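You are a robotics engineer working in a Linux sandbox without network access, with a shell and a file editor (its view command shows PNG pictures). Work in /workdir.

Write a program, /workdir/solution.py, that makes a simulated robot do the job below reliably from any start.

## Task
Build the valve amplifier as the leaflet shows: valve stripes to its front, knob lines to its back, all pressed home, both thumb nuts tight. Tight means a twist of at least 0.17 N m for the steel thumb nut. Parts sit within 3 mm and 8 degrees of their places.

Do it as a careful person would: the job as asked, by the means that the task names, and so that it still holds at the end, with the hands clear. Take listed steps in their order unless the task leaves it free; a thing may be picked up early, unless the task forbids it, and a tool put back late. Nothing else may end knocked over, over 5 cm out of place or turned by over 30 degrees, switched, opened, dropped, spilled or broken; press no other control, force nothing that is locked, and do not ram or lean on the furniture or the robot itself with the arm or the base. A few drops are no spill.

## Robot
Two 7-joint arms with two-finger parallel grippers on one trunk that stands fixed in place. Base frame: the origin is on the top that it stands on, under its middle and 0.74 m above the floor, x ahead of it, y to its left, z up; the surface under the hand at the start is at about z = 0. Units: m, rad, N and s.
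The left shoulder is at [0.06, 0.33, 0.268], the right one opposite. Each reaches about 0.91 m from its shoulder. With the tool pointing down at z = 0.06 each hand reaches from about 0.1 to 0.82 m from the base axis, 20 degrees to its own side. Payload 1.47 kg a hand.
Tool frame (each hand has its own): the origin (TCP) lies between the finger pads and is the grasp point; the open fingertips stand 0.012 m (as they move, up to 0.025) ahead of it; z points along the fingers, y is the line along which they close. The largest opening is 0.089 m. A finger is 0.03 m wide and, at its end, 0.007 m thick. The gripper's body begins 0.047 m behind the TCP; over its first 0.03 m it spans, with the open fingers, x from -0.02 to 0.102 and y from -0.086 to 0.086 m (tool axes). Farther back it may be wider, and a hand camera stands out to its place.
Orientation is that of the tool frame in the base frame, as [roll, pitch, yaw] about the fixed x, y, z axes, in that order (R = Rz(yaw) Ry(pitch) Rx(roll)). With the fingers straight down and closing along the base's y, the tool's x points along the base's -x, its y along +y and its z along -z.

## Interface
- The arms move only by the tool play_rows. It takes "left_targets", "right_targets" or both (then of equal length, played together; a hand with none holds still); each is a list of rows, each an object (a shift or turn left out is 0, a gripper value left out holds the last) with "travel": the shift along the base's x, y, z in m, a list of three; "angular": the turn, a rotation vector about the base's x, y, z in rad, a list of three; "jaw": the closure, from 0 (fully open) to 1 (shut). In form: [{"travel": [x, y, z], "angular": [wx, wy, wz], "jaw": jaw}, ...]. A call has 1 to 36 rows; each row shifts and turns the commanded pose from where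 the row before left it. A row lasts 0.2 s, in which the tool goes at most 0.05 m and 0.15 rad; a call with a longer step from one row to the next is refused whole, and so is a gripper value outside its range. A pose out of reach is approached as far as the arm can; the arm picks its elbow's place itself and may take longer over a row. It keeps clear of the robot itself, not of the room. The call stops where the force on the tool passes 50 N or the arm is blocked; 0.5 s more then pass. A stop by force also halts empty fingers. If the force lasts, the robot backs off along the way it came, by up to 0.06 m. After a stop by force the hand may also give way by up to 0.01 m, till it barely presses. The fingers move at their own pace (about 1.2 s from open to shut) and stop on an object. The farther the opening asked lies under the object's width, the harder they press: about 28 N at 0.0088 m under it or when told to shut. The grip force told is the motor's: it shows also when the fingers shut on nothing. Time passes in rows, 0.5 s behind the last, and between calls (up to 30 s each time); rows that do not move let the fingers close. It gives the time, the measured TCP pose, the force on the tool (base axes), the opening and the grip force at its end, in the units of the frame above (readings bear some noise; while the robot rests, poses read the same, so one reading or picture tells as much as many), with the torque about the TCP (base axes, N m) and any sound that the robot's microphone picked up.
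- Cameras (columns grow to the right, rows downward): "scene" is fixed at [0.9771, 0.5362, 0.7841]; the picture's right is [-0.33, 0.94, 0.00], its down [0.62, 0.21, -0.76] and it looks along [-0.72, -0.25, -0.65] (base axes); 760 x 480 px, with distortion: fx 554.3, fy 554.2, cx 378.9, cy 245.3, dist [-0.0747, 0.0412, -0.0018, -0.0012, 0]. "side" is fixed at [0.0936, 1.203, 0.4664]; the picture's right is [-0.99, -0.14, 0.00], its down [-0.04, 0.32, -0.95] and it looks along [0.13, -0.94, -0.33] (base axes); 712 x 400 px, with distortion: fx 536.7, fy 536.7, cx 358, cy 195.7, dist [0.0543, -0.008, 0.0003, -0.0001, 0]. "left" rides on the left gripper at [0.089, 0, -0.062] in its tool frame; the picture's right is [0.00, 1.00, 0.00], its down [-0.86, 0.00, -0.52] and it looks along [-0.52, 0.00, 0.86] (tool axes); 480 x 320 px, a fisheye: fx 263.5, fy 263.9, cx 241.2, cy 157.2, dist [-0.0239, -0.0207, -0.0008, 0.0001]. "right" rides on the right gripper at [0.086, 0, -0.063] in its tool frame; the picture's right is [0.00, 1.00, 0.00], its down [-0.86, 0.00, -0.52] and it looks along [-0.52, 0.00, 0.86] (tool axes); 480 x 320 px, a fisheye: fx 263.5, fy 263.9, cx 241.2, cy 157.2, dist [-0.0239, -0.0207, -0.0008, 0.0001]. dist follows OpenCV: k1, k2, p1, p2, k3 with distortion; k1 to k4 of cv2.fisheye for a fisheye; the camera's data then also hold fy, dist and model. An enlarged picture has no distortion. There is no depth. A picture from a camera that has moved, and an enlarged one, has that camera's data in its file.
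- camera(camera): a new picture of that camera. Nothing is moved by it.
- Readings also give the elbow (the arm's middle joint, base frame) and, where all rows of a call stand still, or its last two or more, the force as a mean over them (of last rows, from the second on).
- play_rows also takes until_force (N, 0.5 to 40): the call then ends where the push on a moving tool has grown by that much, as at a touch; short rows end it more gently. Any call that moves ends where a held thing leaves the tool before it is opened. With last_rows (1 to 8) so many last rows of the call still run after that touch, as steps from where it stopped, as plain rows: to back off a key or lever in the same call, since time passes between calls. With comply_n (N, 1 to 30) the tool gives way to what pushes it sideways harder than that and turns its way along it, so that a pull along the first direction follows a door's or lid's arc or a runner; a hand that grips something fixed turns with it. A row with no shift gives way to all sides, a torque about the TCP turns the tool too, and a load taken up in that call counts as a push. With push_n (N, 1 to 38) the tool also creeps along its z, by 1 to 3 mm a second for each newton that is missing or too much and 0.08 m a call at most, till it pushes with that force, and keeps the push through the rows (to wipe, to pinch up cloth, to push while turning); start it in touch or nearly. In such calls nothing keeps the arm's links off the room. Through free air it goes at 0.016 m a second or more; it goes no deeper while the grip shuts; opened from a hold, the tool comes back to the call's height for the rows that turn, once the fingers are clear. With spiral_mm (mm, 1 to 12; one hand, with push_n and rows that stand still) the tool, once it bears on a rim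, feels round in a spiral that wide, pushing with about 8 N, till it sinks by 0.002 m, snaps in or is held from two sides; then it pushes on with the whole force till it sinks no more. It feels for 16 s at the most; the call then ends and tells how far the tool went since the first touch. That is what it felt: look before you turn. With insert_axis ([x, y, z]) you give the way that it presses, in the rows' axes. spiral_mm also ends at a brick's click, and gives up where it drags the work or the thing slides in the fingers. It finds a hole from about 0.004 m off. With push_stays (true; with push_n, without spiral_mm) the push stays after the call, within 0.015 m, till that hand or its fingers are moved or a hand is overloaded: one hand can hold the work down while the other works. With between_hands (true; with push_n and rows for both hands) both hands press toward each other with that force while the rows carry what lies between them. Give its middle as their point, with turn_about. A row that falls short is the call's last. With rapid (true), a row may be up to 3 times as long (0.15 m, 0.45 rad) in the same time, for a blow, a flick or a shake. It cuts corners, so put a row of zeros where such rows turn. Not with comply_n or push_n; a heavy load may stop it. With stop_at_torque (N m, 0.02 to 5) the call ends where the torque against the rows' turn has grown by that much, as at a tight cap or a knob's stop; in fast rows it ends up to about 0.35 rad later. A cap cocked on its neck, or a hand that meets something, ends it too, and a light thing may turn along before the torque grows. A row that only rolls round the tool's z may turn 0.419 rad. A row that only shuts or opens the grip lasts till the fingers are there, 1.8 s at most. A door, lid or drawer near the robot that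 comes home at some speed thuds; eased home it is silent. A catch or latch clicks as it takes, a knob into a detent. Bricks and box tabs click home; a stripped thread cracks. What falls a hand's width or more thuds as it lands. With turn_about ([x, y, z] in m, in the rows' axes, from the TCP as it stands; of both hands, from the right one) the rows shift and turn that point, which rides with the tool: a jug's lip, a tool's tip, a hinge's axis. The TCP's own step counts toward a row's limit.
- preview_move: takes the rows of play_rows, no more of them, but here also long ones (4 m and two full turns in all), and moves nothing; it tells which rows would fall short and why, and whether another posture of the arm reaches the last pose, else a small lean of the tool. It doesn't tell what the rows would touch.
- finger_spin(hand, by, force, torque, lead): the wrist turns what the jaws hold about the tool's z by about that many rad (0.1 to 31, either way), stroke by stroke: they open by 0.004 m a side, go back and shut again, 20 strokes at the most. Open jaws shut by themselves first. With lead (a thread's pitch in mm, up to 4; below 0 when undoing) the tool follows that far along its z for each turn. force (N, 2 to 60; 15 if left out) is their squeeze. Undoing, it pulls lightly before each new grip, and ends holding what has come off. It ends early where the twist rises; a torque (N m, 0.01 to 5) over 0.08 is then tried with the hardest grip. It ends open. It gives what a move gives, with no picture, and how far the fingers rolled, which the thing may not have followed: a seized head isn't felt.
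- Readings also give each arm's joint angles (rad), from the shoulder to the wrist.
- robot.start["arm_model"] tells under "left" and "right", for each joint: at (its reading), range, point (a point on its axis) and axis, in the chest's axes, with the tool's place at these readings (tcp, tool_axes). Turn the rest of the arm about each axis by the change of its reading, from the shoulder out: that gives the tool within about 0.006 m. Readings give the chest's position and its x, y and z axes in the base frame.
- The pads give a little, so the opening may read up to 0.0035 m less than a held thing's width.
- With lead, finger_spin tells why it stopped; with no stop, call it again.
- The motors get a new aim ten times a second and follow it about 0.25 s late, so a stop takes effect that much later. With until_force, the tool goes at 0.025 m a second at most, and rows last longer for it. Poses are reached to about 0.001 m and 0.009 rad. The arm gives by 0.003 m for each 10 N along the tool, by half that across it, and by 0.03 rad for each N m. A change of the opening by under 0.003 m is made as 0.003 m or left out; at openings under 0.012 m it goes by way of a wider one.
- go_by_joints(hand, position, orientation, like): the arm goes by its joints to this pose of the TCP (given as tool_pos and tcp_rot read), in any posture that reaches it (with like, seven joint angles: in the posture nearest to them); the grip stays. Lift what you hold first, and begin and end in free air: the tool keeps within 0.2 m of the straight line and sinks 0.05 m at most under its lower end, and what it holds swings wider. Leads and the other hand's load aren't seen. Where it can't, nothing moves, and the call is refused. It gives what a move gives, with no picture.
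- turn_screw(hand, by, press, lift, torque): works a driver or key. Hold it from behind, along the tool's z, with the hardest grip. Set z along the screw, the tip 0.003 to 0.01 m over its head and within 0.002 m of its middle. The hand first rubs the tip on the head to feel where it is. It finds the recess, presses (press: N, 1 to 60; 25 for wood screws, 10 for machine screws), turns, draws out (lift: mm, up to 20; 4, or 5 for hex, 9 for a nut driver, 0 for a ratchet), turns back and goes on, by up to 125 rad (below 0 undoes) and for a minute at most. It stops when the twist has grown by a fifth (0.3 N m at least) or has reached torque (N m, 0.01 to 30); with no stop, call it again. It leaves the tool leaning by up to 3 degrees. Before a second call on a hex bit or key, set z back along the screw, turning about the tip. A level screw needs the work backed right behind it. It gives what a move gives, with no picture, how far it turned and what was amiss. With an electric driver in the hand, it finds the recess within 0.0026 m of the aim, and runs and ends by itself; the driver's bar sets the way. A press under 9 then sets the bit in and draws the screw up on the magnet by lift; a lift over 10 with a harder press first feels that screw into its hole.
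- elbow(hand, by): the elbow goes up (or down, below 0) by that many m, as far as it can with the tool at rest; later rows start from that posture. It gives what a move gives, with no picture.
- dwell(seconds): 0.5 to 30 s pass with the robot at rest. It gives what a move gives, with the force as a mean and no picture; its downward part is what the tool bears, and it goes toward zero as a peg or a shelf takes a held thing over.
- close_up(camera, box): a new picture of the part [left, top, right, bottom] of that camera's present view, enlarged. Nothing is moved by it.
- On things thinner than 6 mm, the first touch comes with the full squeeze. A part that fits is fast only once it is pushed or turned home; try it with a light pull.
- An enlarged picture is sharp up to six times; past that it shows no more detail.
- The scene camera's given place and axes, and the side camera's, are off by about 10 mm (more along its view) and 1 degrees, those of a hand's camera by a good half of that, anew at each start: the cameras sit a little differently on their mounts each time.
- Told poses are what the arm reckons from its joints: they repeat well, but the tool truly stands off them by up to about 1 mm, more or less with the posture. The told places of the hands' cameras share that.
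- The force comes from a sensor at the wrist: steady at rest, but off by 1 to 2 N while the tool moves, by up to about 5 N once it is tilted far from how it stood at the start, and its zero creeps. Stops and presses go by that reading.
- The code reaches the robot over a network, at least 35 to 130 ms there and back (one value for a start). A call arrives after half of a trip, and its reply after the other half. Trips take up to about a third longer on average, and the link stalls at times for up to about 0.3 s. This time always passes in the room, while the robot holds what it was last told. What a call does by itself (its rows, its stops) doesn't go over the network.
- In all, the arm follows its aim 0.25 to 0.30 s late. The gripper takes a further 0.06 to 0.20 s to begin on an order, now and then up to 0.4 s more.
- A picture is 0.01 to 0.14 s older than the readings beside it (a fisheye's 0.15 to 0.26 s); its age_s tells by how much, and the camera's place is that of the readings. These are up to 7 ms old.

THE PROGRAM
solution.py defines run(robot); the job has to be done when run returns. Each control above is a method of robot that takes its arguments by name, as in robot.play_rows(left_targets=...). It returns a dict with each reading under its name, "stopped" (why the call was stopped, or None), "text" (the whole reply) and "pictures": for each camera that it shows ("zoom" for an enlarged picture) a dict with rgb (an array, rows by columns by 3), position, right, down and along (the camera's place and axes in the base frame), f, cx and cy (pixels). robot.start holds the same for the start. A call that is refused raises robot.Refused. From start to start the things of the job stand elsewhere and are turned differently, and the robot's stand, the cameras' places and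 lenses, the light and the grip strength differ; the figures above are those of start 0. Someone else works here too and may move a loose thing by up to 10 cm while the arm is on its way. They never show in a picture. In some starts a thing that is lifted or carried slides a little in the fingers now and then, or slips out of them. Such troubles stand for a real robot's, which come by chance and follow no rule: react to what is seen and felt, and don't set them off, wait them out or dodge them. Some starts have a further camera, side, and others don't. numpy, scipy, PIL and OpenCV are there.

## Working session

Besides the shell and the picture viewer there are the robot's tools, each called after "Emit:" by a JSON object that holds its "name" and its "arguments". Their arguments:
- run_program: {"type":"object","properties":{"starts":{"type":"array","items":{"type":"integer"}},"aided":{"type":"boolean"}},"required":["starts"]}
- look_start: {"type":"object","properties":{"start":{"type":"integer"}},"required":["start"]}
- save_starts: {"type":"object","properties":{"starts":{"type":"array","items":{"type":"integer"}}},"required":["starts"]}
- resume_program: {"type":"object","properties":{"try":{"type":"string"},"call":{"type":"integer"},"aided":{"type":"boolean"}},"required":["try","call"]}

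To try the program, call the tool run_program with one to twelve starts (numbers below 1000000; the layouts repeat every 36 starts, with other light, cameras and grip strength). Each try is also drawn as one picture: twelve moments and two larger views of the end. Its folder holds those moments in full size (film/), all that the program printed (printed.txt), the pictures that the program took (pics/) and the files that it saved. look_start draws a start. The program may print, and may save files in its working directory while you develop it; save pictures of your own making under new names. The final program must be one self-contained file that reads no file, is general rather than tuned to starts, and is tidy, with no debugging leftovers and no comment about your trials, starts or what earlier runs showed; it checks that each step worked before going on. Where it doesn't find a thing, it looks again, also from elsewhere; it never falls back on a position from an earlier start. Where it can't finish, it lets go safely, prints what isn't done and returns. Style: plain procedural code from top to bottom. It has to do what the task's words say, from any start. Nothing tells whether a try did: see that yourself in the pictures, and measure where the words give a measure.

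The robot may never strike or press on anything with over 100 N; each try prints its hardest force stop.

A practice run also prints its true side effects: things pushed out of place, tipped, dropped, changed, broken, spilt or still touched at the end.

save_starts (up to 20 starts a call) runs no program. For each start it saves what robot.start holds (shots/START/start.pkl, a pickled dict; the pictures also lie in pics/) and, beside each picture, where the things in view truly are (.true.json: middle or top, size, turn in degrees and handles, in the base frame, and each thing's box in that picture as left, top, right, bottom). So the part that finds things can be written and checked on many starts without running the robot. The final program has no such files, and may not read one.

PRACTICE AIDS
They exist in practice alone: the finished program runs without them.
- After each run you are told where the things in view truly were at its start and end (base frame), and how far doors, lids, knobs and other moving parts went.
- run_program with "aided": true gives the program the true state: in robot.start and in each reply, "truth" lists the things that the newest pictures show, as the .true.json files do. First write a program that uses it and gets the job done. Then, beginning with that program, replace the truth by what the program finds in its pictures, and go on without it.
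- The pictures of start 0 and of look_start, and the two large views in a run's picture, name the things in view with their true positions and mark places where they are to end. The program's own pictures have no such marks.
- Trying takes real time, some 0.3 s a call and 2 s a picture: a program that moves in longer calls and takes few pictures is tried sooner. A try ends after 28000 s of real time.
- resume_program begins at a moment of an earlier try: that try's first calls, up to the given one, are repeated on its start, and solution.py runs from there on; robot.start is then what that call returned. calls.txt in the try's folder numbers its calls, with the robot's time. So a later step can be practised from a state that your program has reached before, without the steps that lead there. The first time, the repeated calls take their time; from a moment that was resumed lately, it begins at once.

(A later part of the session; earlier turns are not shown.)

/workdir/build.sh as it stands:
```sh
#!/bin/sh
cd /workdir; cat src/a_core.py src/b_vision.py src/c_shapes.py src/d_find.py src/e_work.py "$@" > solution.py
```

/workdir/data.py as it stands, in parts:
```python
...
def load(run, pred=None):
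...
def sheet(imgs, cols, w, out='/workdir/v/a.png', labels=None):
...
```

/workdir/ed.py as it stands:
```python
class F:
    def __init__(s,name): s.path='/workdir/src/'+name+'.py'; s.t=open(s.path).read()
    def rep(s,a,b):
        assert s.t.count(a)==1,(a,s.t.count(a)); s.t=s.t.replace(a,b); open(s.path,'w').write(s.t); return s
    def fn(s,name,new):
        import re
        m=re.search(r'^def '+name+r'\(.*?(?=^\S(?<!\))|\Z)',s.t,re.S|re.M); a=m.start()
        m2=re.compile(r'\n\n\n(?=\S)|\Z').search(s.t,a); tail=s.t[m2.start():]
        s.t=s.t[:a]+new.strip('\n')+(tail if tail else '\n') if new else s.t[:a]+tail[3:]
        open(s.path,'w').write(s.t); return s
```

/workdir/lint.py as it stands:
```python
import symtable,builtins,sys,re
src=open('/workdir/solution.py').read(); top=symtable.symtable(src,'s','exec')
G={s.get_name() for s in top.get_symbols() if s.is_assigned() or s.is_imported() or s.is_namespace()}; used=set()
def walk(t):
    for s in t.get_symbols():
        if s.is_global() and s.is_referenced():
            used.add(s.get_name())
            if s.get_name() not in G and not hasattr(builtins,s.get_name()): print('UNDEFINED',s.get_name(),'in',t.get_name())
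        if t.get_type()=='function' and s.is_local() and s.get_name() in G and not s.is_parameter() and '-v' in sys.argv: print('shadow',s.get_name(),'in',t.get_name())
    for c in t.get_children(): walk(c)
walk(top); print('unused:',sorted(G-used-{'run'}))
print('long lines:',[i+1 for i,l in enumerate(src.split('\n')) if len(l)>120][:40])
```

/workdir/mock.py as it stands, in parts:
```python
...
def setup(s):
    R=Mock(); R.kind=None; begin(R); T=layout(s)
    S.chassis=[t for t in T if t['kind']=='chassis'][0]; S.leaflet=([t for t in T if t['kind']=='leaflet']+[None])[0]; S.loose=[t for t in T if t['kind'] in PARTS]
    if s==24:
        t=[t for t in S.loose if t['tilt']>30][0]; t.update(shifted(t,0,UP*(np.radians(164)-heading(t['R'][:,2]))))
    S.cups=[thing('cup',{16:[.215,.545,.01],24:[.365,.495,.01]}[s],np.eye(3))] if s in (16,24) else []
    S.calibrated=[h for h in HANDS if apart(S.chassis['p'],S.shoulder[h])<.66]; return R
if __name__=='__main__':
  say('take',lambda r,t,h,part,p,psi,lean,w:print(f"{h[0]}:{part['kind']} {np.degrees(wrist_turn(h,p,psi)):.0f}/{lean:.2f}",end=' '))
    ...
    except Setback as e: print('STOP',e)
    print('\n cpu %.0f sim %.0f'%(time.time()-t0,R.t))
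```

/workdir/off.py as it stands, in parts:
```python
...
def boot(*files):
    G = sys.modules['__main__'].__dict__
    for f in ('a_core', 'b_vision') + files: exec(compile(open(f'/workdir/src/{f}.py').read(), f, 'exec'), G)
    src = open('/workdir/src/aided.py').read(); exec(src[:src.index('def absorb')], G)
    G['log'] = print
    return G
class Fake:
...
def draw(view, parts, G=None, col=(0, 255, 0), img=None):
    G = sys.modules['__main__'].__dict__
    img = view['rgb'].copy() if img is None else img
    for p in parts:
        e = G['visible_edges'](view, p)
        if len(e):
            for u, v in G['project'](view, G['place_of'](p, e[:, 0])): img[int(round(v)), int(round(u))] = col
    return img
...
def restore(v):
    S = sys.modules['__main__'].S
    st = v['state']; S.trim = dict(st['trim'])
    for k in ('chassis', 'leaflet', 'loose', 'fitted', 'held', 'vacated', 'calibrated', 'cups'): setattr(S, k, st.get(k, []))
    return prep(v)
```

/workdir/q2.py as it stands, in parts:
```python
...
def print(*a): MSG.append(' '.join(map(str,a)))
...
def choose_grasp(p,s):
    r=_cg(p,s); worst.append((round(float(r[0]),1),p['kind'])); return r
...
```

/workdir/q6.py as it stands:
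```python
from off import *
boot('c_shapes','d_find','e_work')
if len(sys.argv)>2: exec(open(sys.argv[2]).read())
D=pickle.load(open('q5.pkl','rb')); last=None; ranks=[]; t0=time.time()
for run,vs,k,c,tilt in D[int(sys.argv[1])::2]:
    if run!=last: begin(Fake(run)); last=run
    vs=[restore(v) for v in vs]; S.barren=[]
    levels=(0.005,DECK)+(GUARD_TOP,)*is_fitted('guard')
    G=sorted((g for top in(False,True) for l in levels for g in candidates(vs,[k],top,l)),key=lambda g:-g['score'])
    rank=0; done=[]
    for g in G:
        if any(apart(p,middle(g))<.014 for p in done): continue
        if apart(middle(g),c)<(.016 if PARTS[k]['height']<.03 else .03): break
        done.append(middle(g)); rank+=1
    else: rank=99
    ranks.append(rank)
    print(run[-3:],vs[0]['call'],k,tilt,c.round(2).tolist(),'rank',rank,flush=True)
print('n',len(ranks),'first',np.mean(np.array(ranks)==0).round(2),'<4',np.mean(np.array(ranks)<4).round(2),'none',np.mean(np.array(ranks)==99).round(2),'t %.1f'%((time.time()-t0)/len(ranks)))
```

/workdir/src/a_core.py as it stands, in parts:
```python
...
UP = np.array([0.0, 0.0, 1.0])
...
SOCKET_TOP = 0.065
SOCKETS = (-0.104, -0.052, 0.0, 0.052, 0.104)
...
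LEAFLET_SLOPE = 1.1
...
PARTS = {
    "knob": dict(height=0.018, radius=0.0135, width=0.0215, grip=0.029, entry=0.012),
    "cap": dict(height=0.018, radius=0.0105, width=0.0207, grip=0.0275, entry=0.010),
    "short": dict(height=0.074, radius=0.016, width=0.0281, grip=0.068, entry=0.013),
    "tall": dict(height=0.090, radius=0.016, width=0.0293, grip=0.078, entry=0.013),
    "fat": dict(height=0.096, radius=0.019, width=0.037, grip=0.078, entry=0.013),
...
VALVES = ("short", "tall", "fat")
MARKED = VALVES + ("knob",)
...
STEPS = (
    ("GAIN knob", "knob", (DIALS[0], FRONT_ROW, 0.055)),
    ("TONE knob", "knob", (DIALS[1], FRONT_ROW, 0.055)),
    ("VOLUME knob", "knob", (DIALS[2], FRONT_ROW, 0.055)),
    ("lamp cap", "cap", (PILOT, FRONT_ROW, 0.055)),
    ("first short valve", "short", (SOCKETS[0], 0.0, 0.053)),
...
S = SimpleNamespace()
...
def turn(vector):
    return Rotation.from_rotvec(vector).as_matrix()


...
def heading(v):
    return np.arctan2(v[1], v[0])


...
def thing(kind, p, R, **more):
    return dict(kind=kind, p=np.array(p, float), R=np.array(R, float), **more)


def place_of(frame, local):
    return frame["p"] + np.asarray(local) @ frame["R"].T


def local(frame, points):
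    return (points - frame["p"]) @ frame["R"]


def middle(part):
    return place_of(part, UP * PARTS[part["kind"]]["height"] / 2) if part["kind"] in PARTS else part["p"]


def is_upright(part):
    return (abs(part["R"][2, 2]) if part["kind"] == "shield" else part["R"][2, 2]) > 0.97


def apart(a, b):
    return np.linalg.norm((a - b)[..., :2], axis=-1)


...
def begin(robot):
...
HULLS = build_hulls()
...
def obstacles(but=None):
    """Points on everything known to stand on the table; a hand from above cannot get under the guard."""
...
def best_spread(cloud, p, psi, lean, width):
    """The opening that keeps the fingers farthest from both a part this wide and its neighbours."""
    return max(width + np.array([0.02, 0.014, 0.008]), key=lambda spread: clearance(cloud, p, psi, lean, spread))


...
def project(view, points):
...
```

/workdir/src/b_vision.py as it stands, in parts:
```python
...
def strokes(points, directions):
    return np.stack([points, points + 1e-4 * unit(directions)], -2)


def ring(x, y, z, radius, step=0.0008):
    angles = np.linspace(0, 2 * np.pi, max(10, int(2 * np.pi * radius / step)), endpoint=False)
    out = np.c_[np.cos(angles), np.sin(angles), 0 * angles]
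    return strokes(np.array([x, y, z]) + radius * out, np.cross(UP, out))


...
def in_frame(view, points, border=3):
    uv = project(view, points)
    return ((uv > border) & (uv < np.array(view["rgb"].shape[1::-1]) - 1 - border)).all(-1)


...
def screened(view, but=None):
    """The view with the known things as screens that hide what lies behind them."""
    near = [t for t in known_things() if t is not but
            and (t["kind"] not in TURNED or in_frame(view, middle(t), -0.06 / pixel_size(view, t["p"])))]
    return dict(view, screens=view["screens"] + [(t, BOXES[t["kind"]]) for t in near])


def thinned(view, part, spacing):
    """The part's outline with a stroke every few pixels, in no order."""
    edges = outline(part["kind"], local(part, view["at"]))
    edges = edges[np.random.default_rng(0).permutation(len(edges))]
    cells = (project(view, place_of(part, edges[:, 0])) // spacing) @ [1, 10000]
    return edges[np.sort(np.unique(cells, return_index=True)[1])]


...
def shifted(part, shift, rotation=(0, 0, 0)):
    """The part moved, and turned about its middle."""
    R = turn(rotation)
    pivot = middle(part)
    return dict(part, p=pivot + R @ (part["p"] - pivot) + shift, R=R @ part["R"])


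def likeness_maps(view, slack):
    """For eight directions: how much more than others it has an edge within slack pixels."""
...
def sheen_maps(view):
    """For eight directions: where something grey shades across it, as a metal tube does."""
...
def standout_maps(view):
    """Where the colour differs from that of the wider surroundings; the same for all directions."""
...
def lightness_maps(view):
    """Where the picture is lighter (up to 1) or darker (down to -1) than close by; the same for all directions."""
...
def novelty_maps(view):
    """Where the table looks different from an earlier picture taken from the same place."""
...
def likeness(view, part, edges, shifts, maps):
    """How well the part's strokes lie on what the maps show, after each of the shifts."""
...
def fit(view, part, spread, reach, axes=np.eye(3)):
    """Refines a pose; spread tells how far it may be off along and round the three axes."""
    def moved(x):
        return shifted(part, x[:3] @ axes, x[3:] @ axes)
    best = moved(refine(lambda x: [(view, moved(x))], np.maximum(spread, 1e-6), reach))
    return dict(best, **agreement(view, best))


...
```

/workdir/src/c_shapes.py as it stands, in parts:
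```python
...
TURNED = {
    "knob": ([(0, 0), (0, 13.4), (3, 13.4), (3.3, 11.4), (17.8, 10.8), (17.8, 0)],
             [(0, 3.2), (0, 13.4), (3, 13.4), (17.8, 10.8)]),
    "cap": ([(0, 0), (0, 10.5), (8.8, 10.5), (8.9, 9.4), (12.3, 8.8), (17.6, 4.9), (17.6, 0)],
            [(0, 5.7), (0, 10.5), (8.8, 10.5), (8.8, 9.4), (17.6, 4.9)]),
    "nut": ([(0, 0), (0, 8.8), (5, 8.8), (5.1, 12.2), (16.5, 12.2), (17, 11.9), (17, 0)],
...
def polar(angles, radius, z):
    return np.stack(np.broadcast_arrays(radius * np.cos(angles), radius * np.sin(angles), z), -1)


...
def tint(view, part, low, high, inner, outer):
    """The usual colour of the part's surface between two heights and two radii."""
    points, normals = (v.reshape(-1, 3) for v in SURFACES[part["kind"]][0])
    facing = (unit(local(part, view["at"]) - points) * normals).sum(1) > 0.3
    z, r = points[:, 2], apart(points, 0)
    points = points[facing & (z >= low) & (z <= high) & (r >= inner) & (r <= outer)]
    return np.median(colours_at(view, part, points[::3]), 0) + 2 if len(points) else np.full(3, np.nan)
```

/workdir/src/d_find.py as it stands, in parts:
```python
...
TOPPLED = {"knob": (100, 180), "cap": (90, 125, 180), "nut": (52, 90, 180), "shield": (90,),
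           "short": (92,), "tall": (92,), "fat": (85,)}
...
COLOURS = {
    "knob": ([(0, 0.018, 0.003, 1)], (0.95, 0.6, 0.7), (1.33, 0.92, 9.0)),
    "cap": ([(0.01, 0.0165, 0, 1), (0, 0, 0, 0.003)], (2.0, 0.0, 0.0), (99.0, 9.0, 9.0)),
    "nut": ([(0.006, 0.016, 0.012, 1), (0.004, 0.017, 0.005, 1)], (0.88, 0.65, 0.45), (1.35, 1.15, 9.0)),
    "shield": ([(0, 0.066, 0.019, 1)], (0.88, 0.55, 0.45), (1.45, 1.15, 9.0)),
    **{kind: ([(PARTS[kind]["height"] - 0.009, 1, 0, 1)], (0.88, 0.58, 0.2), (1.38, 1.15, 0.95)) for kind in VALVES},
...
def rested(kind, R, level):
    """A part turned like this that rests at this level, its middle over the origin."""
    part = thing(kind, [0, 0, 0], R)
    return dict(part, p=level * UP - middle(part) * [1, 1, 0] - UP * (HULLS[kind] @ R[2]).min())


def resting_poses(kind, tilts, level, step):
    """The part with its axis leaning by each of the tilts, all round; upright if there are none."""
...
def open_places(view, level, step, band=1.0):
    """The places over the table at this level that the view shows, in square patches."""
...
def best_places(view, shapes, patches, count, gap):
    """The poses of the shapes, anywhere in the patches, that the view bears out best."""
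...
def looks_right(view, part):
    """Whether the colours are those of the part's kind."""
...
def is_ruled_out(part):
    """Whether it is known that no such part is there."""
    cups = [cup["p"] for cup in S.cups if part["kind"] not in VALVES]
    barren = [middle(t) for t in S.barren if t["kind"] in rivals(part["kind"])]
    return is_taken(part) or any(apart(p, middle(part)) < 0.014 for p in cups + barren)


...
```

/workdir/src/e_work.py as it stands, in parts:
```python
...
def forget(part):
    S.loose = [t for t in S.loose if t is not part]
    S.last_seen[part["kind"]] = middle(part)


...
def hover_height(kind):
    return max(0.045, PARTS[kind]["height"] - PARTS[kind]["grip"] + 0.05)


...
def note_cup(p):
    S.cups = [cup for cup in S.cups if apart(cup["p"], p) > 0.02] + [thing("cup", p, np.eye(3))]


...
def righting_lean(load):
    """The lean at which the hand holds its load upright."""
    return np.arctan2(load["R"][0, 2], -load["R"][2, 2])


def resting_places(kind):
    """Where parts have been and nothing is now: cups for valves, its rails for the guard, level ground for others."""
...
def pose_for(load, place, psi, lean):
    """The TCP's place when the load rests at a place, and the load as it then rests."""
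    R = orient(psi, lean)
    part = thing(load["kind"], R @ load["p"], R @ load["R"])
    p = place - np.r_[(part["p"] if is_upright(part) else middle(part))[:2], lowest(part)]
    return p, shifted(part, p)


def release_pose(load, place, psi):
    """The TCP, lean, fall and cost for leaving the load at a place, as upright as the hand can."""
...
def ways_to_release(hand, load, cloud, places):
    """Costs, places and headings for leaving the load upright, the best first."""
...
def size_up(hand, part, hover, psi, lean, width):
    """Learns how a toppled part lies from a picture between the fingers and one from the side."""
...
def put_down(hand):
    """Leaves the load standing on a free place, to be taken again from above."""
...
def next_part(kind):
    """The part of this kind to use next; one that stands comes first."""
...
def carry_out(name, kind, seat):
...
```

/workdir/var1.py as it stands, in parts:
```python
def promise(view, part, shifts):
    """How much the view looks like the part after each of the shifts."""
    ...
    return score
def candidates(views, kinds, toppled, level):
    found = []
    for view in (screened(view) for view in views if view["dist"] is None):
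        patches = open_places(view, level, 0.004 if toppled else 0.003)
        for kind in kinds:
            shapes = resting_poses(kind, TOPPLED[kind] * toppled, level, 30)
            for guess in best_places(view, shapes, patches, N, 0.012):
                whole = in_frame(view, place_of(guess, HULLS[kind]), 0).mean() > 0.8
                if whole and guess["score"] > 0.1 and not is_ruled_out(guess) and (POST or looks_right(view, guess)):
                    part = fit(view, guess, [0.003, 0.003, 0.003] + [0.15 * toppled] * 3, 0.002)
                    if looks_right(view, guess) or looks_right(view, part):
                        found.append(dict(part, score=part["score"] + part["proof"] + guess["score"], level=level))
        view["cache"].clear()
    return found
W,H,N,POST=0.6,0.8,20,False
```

```bash
cd /workdir && cat > q7.py <<'E'
from off import *
boot('c_shapes','d_find','e_work')
exec(open('var1.py').read())
D=pickle.load(open('q5.pkl','rb')); I,L=[],[]
for run,vs,k,c,tilt in D:
    if not (k=='cap' and tilt==90 and (run[-3:],vs[0]['call']) in (('236',165),('242',216),('242',297),('243',243),('246',332),('241',231))) and not (k=='tall' and (run[-3:],vs[0]['call']) in (('160',313),('240',449))): continue
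    begin(Fake(run))
    for v in vs:
        v=screened(restore(v))
        if not in_frame(v,c[None],10)[0]: continue
        G=best_places(v,resting_poses(k,TOPPLED[k],.005,30),open_places(v,.005,.004),20,.012)
        u=project(v,c).astype(int); im=v['rgb']
        for i,g in enumerate(G):
            if apart(middle(g),c)<.02:
                part = fit(v, g, [0.003, 0.003, 0.003] + [0.15] * 3, 0.002)
                r,gr,b=np.transpose([tint(v,g,*band) for band in COLOURS[k][0]])
                print(run[-3:],v['call'],i,'%.2f'%g['score'],((middle(g)-c)*1000).round(),g['R'][2,2].round(2),looks_right(v,g),is_ruled_out(g),(r/gr).round(2),(b/gr).round(2),'fit %.2f %.2f'%(part['score'],part['proof']),looks_right(v,part))
                im=draw(v,[g],img=im.copy())
        h=45 if k=='cap' else 90
        for x in (v['rgb'],im): I.append(cv2.copyMakeBorder(x,h,h,h,h,0)[u[1]:u[1]+2*h,u[0]:u[0]+2*h]); L.append(f"{run[-3:]} {v['call']}")
sheet(I,6,200,labels=L)
E
python q7.py
```

```text
236 166 0 0.76 [ 5. -2. -1.] -0.57 False False [1.19 1.57] [0.67 0.9 ] fit 0.25 0.16 False
236 166 2 0.55 [  9. -14.  -1.] -0.57 False False [1.14 1.14] [0.72 0.7 ] fit 0.14 0.07 False
236 166 4 0.49 [ 9. 14. -4.] 0.0 False False [1.17  nan] [0.67  nan] fit 0.15 0.01 False
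236 166 7 0.45 [-7. -6. -4.] 0.0 False False [1.16  nan] [0.69  nan] fit 0.20 0.14 False
236 166 14 0.39 [ -3. -18.  -4.] 0.0 False False [1.15  nan] [0.7 nan] fit 0.00 0.00 False
240 449 2 0.38 [ 4. -1. -2.] -0.03 True False [1.25] [0.7] fit 0.31 0.20 True
240 449 6 0.35 [12. 11. -2.] -0.03 False False [1.48] [0.47] fit 0.18 0.14 False
240 449 7 0.34 [20. -1. -2.] -0.03 False False [1.43] [0.72] fit 0.30 0.10 True
240 449 13 0.32 [-8.  3. -2.] -0.03 False False [1.63] [0.6] fit 0.19 0.07 False
240 450 2 0.34 [16.  7. -2.] -0.03 False False [1.41] [0.56] fit 0.16 0.12 False
240 450 9 0.29 [ 4. -5. -2.] -0.03 False False [1.41] [0.57] fit 0.21 0.06 False
241 232 0 0.82 [ 4.  0. -6.] -1.0 False False [ nan 1.11] [ nan 0.85] fit 0.41 0.29 False
241 232 2 0.56 [-16.   0.  -4.] 0.0 False False [1.3 nan] [0.64  nan] fit 0.13 0.00 False
241 232 5 0.44 [  4. -12.  -1.] -0.57 False False [1.3  1.06] [0.62 0.9 ] fit 0.20 0.06 False
242 217 0 0.84 [ 4.  0. -4.] 0.0 False False [1.75  nan] [0.86  nan] fit 0.35 0.23 True
242 217 3 0.49 [-12.  -8.  -4.] 0.0 False False [1.25  nan] [0.64  nan] fit 0.06 0.02 False
242 217 14 0.42 [16. -4. -1.] -0.57 False False [1.23 1.05] [0.63 0.88] fit 0.23 0.06 False
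242 298 0 0.94 [ 1. -3. -4.] 0.0 False False [1.94  nan] [0.75  nan] fit 0.41 0.32 True
242 298 2 0.56 [13. -3. -1.] -0.57 False False [1.23 1.26] [0.64 0.62] fit 0.23 0.18 False
242 298 6 0.47 [ 5.  9. -1.] -0.57 False False [1.24 1.03] [0.66 0.96] fit 0.12 0.03 False
243 244 0 0.85 [ 4.  0. -6.] -1.0 False False [ nan 1.11] [ nan 0.86] fit 0.27 0.19 False
243 244 1 0.59 [-12.   4.  -4.] 0.0 False False [1.23  nan] [0.65  nan] fit 0.13 0.00 False
243 244 3 0.46 [16. -4. -1.] -0.57 False False [1.25 1.13] [0.64 0.82] fit 0.24 0.14 False
243 244 4 0.46 [ 4. 12. -1.] -0.57 False False [1.25  nan] [0.64  nan] fit 0.15 0.05 False
243 244 5 0.43 [  4. -12.  -4.] 0.0 False False [1.27  nan] [0.68  nan] fit 0.10 0.06 False
246 333 0 0.79 [ 4. -1. -4.] 0.0 False False [1.43  nan] [0.87  nan] fit 0.19 0.00 False
246 333 8 0.49 [ 4. 11. -6.] -1.0 False False [ nan 1.21] [ nan 0.65] fit 0.17 0.11 False
```

View /workdir/v/a.png

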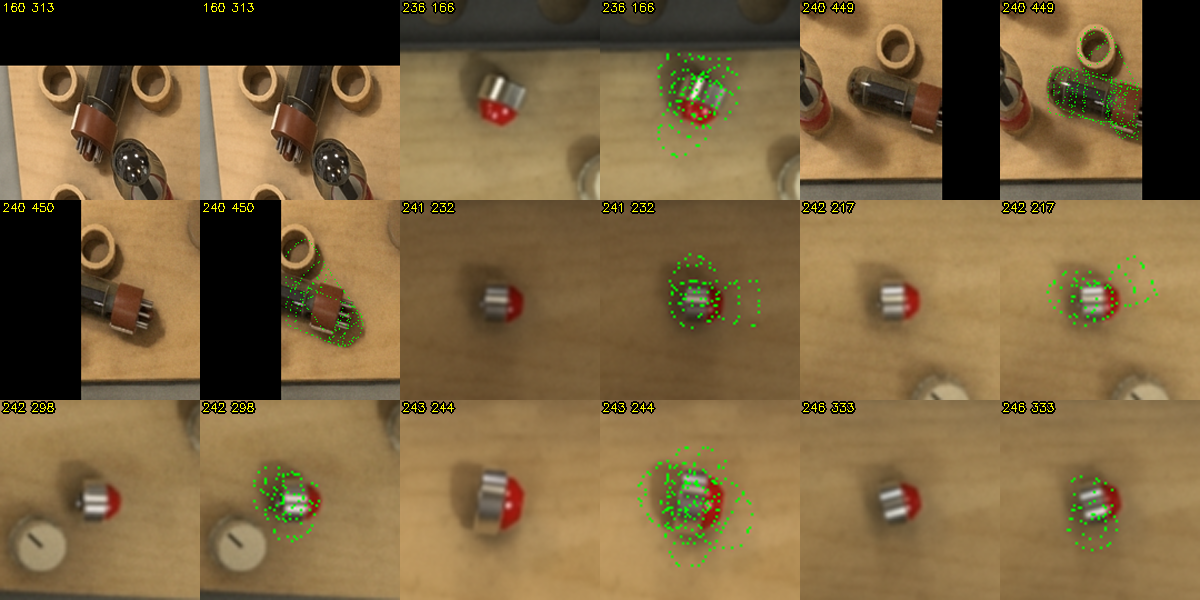

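```bash
cd /workdir && python - <<'E'
s=open('var1.py').read()
s=s[:s.index('def candidates')]+'''def candidates(views, kinds, toppled, level):
    found = []
    for view in (screened(view) for view in views if view["dist"] is None):
        patches = open_places(view, level, 0.004 if toppled else 0.003)
        for kind in kinds:
            shapes = resting_poses(kind, TOPPLED[kind] * toppled, level, 30)
            for guess in best_places(view, shapes, patches, N, 0.012):
                whole = in_frame(view, place_of(guess, HULLS[kind]), 0).mean() > 0.8
                if whole and guess["score"] > 0.1 and (guess["score"] > T or looks_right(view, guess)) and not is_ruled_out(guess):
                    part = fit(view, guess, [0.003, 0.003, 0.003] + [0.15 * toppled] * 3, 0.002)
                    found.append(dict(part, score=part["score"] + part["proof"] + guess["score"], level=level))
        view["cache"].clear()
    return found
W,H,N,T=0.6,0.8,16,0.7
'''
open('var2.py','w').write(s)
E
export OMP_NUM_THREADS=1; (timeout 560 python q6.py 0 var2.py > o0.txt 2>&1 & timeout 560 python q6.py 1 var2.py > o1.txt 2>&1; wait); cat o0.txt o1.txt | grep -v 'rank [0-3]$'
```

```text
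160 313 tall 91 [0.25, 0.53, 0.02] rank 99
172 437 nut 90 [0.48, -0.12, 0.02] rank 4
246 591 knob 0 [0.21, -0.09, 0.02] rank 4
246 591 nut 90 [0.23, -0.0, 0.02] rank 6
n 83 first 0.7 <4 0.95 none 0.01 t 4.1
160 336 tall 91 [0.25, 0.53, 0.02] rank 4
179 237 knob 0 [0.2, -0.04, 0.02] rank 4
240 449 tall 91 [0.36, 0.46, 0.02] rank 10
246 570 knob 0 [0.21, -0.01, 0.02] rank 5
246 591 knob 127 [0.22, 0.02, 0.01] rank 6
246 860 knob 0 [0.21, -0.01, 0.02] rank 11
n 83 first 0.72 <4 0.93 none 0.0 t 3.8
```

```bash
cd /workdir && export OMP_NUM_THREADS=1 && python - <<'E'
from ed import F
f=F('d_find')
f.fn('promise','''def promise(view, part, shifts):
    """How much the view looks like the part after each of the shifts."""
    kind = part["kind"]
    score = likeness(view, part, thinned(view, part, 3.0)[:60], shifts, likeness_maps(view, 3))
    core = strokes(HULLS[kind][np.linspace(0, len(HULLS[kind]) - 1, 30).astype(int)] * [0.6, 0.6, 1], UP)
    if kind == "chassis":
        light, dark = (strokes(np.array([[x + dx, y, SOCKET_TOP] for x in SOCKETS for dx, y in spots]), UP)
                       for spots in (((-0.005, 0), (0, 0.005), (0.005, 0)), ((0.026, 0), (-0.026, 0), (0, -0.03))))
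        for points, sign in ((light, 0.3), (dark, -0.3)):
            score = score + sign * likeness(view, part, points, shifts, lightness_maps(view))
    elif kind == "shield" and not is_upright(part):
        angles = heading(local(part, view["at"])) + np.linspace(-0.9, 0.9, 9)
        streaks = strokes(polar(angles[:, None], 0.0193, np.linspace(0.005, 0.061, 6)).reshape(-1, 3), UP)
        score = score + 0.6 * likeness(view, part, streaks, shifts, sheen_maps(view))
    elif kind in TURNED and not is_upright(part):
        score = score + 0.3 * likeness(view, part, core, shifts, standout_maps(view))
    if kind in TURNED and "earlier" in view:
        around = ring(*middle(part), PARTS[kind]["radius"] + PARTS[kind]["height"] / 2 + 0.004, 0.008)
        score = score + 0.6 * likeness(view, part, core, shifts, novelty_maps(view))
        score = score - 0.48 * likeness(view, thing(kind, np.zeros(3), np.eye(3)), around, shifts, novelty_maps(view))
    return score
''')
f.rep('''            for guess in best_places(view, shapes, patches, 12, 0.012):
                whole = in_frame(view, place_of(guess, HULLS[kind]), 0).mean() > 0.8
                if whole and guess["score"] > 0.1 and looks_right(view, guess) and not is_ruled_out(guess):
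''','''            for guess in best_places(view, shapes, patches, 16, 0.012):
                whole = in_frame(view, place_of(guess, HULLS[kind]), 0).mean() > 0.8
                striking = "earlier" in view and guess["score"] > 0.7
                if whole and guess["score"] > 0.1 and (striking or looks_right(view, guess)) and not is_ruled_out(guess):
''')
f=F('e_work')
f.rep('''def put_down(hand):
    """Leaves the load standing on a free place, to be taken again from above."""
    kind = S.held[hand]["kind"]
    for _, place, psi in ways_to_release(hand, S.held[hand], obstacles(), resting_places(kind))[:4]:
        p, lean, _, _ = release_pose(S.held[hand], place, psi)
''','''def put_down(hand, seat=None):
    """Leaves the load standing on a free place, to be taken again from above as the seat needs it."""
    load = S.held[hand]
    kind = load["kind"]
    ways = ways_to_release(hand, load, obstacles(), resting_places(kind))
    if seat and kind in MARKED and is_upright(S.vacated[-1]):
        ways = sorted(ways[:24], key=lambda way: way[0] + choose_grasp(
            pose_for(load, way[1], way[2], righting_lean(load))[1], seat)[0])
    for _, place, psi in ways[:4]:
        p, lean, _, _ = release_pose(load, place, psi)
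''')
f.rep('''put_down(hand) if S.held''','''put_down(hand, seat) if S.held''')
E
sed -i 's/say(.put_down.,lambda r,t,h:/say("put_down",lambda r,t,h,*a:/' mock.py; python q2.py 142 116; ./build.sh; python lint.py
```

```text
142 34 knob[ 0.34 -0.    0.01] cpu 43 [(30.4, 'knob'), (30.4, 'knob'), (30.4, 'knob'), (19.3, 'knob')] [] 
116 8 knob[ 0.26 -0.02  0.01] cpu 15 [(18.3, 'knob'), (18.3, 'knob')] [] 
unused: ['lathe', 'millimetres']
long lines: [1228]
```

```bash
cd /workdir && export OMP_NUM_THREADS=1 && python - <<'E'
from ed import F
F('d_find').rep('''                striking = "earlier" in view and guess["score"] > 0.7
                if whole and guess["score"] > 0.1 and (striking or looks_right(view, guess)) and not is_ruled_out(guess):
''','''                likely = guess["score"] > 0.7 and "earlier" in view or guess["score"] > 0.1 and looks_right(view, guess)
                if whole and likely and not is_ruled_out(guess):
''')
F('e_work').rep('''    kind = load["kind"]
    ways = ways_to_release(hand, load, obstacles(), resting_places(kind))
    if seat and kind in MARKED and is_upright(S.vacated[-1]):
        ways = sorted(ways[:24], key=lambda way: way[0] + choose_grasp(
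            pose_for(load, way[1], way[2], righting_lean(load))[1], seat)[0])
''','''    kind = load["kind"]

    def with_next_grasp(way):
        cost, place, psi = way
        return cost + choose_grasp(pose_for(load, place, psi, righting_lean(load))[1], seat)[0]

    ways = ways_to_release(hand, load, obstacles(), resting_places(kind))
    if seat and kind in MARKED and is_upright(S.vacated[-1]):
        ways = sorted(ways[:24], key=with_next_grasp)
''')
E
./build.sh; python lint.py
cat > q8.py <<'E'
exec(open('mock.py').read().split("if __name__")[0])
import builtins
MSG=[]
def print(*a): MSG.append(' '.join(map(str,a)))
_pd=put_down
def put_down(*a): MSG.append('put'); return _pd(*a)
_ld=lay_down
def lay_down(*a): MSG.append('lay'); return _ld(*a)
for seed in map(int,sys.argv[1:]):
    s=seed%36; rng=np.random.default_rng(seed); R=setup(s); t0=time.time(); MSG.clear()
    if S.leaflet is None:
        S.leaflet=thing('leaflet',[.51+.05*(s in(5,15)),.2-.25*(s in (5,15)),0],turn(UP*-np.pi/2)@turn([LEAFLET_SLOPE,0,0]))
    n=rng.choice([12,12,13,13,6,7,6,7,4,5,8,9,10,0,2,3]); k=STEPS[n][1]
    for step in STEPS[:n]:
        t=next_part(step[1]); forget(t); S.vacated.append(t); S.fitted.append(step)
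        if step[1] in VALVES and is_upright(t): note_cup(t['p'])
    t=next_part(k); forget(t); S.vacated.append(t)
    if k in VALVES and is_upright(t): note_cup(t['p'])
    cl=obstacles(); cl=cl[cl[:,2]<.06]; goal=place_of(S.chassis,STEPS[n][2])
    for _ in range(500):
        tilt=rng.choice(TOPPLED[k]+(0,)*(k not in VALVES))
        c=middle(t)+(goal-middle(t))*rng.uniform(0,1)**2+rng.normal(0,.05,3)
        new=shifted(rested(k,turn(UP*rng.uniform(0,7))@turn([0,np.radians(tilt),0]),rng.choice([0,.009])),c*[1,1,0])
        inside=(abs(local(S.chassis,middle(new)))[:2]<[.16,.095]).all()
        if not inside and cdist(cl,place_of(new,HULLS[k])).min()>.004 and c[0]>.1: break
    gap=cdist(cl,place_of(new,HULLS[k])).min()
    S.loose.append(new)
    try:
        for step in STEPS[n:]:
            if step[1]==k: carry_out(*step); S.fitted.append(step)
            elif step[1] in VALVES+('shield',) and k in VALVES+('shield',) and False: pass
    except Setback as e: print('STOP',e)
    builtins.print(seed,s,k,tilt,middle(new).round(2),'gap %.3f'%gap,'cpu %.0f'%(time.time()-t0),MSG[:4],MSG[-1:] if len(MSG)>4 else '',flush=True)
E
(timeout 560 python q8.py $(seq 1000 2 1199) > o0.txt 2>&1 & timeout 560 python q8.py $(seq 1001 2 1199) > o1.txt 2>&1; wait); cat o0.txt o1.txt | wc -l; cat o0.txt o1.txt | grep 'STOP\|Error\|File' | cut -c1-260
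```

```text
unused: ['lathe', 'millimetres']
long lines: []
28
  File "/workdir/q8.py", line 30, in <module>
  File "e_work", line 692, in carry_out
  File "e_work", line 385, in pick_toppled
  File "e_work", line 375, in size_up
  File "d_find", line 211, in succeeds
  File "a_core", line 498, in travel
  File "a_core", line 301, in move
  File "a_core", line 245, in play
  File "a_core", line 152, in act
  File "<string>", line 25, in play_rows
AttributeError: 'Mock' object has no attribute 'w'
  File "/workdir/q8.py", line 30, in <module>
  File "e_work", line 692, in carry_out
  File "e_work", line 385, in pick_toppled
  File "e_work", line 375, in size_up
  File "d_find", line 211, in succeeds
  File "a_core", line 498, in travel
  File "a_core", line 301, in move
  File "a_core", line 245, in play
  File "a_core", line 152, in act
  File "<string>", line 25, in play_rows
AttributeError: 'Mock' object has no attribute 'w'
```

```bash
cd /workdir && export OMP_NUM_THREADS=1 && sed -i 's/R=Mock(); R.kind=None;/R=Mock(); R.kind=None; R.w=0;/' mock.py && (timeout 570 python q8.py $(seq 1000 2 1199) > o0.txt 2>&1 & timeout 570 python q8.py $(seq 1001 2 1199) > o1.txt 2>&1; wait); cat o0.txt o1.txt | wc -l; cat o0.txt o1.txt | grep 'STOP\|Error\|File' | cut -c1-260
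```

```text
93
1006 34 short 92 [0.13 0.4  0.02] gap 0.007 cpu 5 ['second short valve: the hand cannot get round the short as it lies', 'search short', 'second short valve: no short is to be found', 'search short'] ['STOP the second short valve would not go on']
1016 8 tall 92 [0.27 0.39 0.02] gap 0.010 cpu 6 ['second tall valve: the hand cannot get round the tall as it lies', 'search tall', 'second tall valve: no tall is to be found', 'search tall'] ['STOP the second tall valve would not go on']
1022 14 knob 100 [0.26 0.   0.02] gap 0.012 cpu 5 ['VOLUME knob: the hand cannot get round the knob as it lies', 'search knob', 'VOLUME knob: no knob is to be found', 'search knob'] ['STOP the VOLUME knob would not go on']
1024 16 short 92 [0.13 0.44 0.02] gap 0.030 cpu 89 ['put', 'lay', 'put', 'lay'] ['STOP the second short valve would not go on']
1028 20 short 92 [0.16 0.44 0.02] gap 0.007 cpu 3 ['second short valve: the hand cannot get round the short as it lies', 'search short', 'second short valve: no short is to be found', 'search short'] ['STOP the second short valve would not go on']
1056 12 tall 92 [0.28 0.39 0.03] gap 0.010 cpu 5 ['second tall valve: the hand cannot get round the tall as it lies', 'search tall', 'second tall valve: no tall is to be found', 'search tall'] ['STOP the second tall valve would not go on']
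1074 30 short 92 [0.32 0.4  0.03] gap 0.014 cpu 79 ['put', 'lay', 'put', 'lay'] ['STOP the second short valve would not go on']
1080 0 short 92 [0.29 0.42 0.02] gap 0.009 cpu 4 ['second short valve: the hand cannot get round the short as it lies', 'search short', 'second short valve: no short is to be found', 'search short'] ['STOP the second short valve would not go on']
1082 2 short 92 [0.31 0.52 0.03] gap 0.006 cpu 3 ['second short valve: the hand cannot get round the short as it lies', 'search short', 'second short valve: no short is to be found', 'search short'] ['STOP the second short valve would not go on']
1011 3 shield 90 [0.3  0.4  0.03] gap 0.016 cpu 4 ['second shield: the hand cannot get round the shield as it lies', 'search shield', 'second shield: no shield is to be found', 'search shield'] ['STOP the second shield would not go on']
1015 7 short 92 [0.18 0.44 0.02] gap 0.005 cpu 3 ['second short valve: the hand cannot get round the short as it lies', 'search short', 'second short valve: no short is to be found', 'search short'] ['STOP the second short valve would not go on']
1039 31 short 92 [0.24 0.41 0.02] gap 0.004 cpu 6 ['second short valve: the hand cannot get round the short as it lies', 'search short', 'second short valve: no short is to be found', 'search short'] ['STOP the second short valve would not go on']
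1059 15 tall 92 [0.38 0.18 0.03] gap 0.011 cpu 101 ['second tall valve: there is no room for the left hand', 'second tall valve: there is no room for the left hand', 'second tall valve: there is no room for the left hand', 'second tall valve: there is no room 
1065 21 knob 100 [0.21 0.03 0.01] gap 0.006 cpu 1 ['VOLUME knob: the hand cannot get round the knob as it lies', 'search knob', 'VOLUME knob: no knob is to be found', 'search knob'] ['STOP the VOLUME knob would not go on']
```

```bash
cd /workdir && export OMP_NUM_THREADS=1 && sed 's/^def print(\*a): MSG.append.*/def print(*a):\n    import traceback; MSG.append(" ".join(map(str,a))); e=sys.exc_info()[2]; builtins.print(*a, [f.name for f in traceback.extract_tb(e)] if e else "", S.approach)\n    if len(MSG)>5: sys.exit()/' q8.py > q9.py && timeout 200 python q9.py 1059 | cut -c1-250; cat o0.txt o1.txt | grep -v STOP | grep "room\|short\b.*short\|fell\|way\|lay" | cut -c1-220 | head -20
```

```text
second tall valve: there is no room for the left hand ['carry_out', 'pick_toppled', 'size_up', 'travel'] ('left', np.float64(1.23092043766494))
second tall valve: there is no room for the left hand ['carry_out', 'pick_toppled', 'size_up', 'travel'] ('left', np.float64(1.23092043766494))
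second tall valve: there is no room for the left hand ['carry_out', 'pick_toppled', 'size_up', 'travel'] ('left', np.float64(4.372513091254733))
second tall valve: there is no room for the left hand ['carry_out', 'pick_toppled', 'size_up', 'travel'] ('left', np.float64(4.372513091254733))
second tall valve: there is no room for the left hand ['carry_out', 'pick_toppled', 'size_up', 'travel'] ('left', np.float64(1.23092043766494))
second tall valve: there is no room for the left hand ['carry_out', 'pick_toppled', 'size_up', 'travel'] ('left', np.float64(4.372513091254733))
1002 30 short 92 [0.21 0.61 0.02] gap 0.013 cpu 14 ['put', 'lay', 'put'] 
1004 32 tall 92 [0.2  0.5  0.02] gap 0.006 cpu 23 ['put', 'lay', 'put'] 
1010 2 tall 92 [0.13 0.55 0.03] gap 0.050 cpu 23 ['put', 'lay', 'put'] 
1054 10 shield 0 [0.35 0.5  0.04] gap 0.011 cpu 21 ['put', 'lay', 'put'] 
1064 20 fat 85 [0.14 0.44 0.03] gap 0.032 cpu 28 ['put', 'lay', 'put'] 
1027 19 short 92 [0.2  0.5  0.03] gap 0.006 cpu 15 ['put', 'lay', 'put'] 
1029 21 short 92 [0.31 0.39 0.03] gap 0.009 cpu 19 ['put', 'lay', 'put'] 
1033 25 short 92 [0.18 0.43 0.03] gap 0.017 cpu 20 ['put', 'lay', 'put'] 
1071 27 tall 92 [0.13 0.51 0.02] gap 0.035 cpu 21 ['put', 'lay', 'put'] 
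1083 3 short 92 [0.22 0.49 0.02] gap 0.015 cpu 18 ['put', 'lay', 'put'] 
1085 5 short 92 [0.19 0.19 0.03] gap 0.024 cpu 23 ['put', 'lay', 'put'] 
```

```bash
cd /workdir && python - <<'E'
from ed import F
F('e_work').rep('''        S.approach = (hand, load["psi"])
        size_up(hand, part, p + UP * hover_height(part["kind"]), load["psi"], lean, load["width"] + 0.02)
''','''        S.approach = (hand, load["psi"])
        spread = best_spread(obstacles(), p, load["psi"], lean, load["width"])
        size_up(hand, part, p + UP * hover_height(part["kind"]), load["psi"], lean, spread)
''')
E
timeout 200 python q8.py 1059 | cut -c1-250; ./build.sh; python lint.py; ./build.sh src/dev.py
```

```text
1059 15 tall 92 [0.38 0.18 0.03] gap 0.011 cpu 15 ['put'] 
unused: ['lathe', 'millimetres']
long lines: []
```

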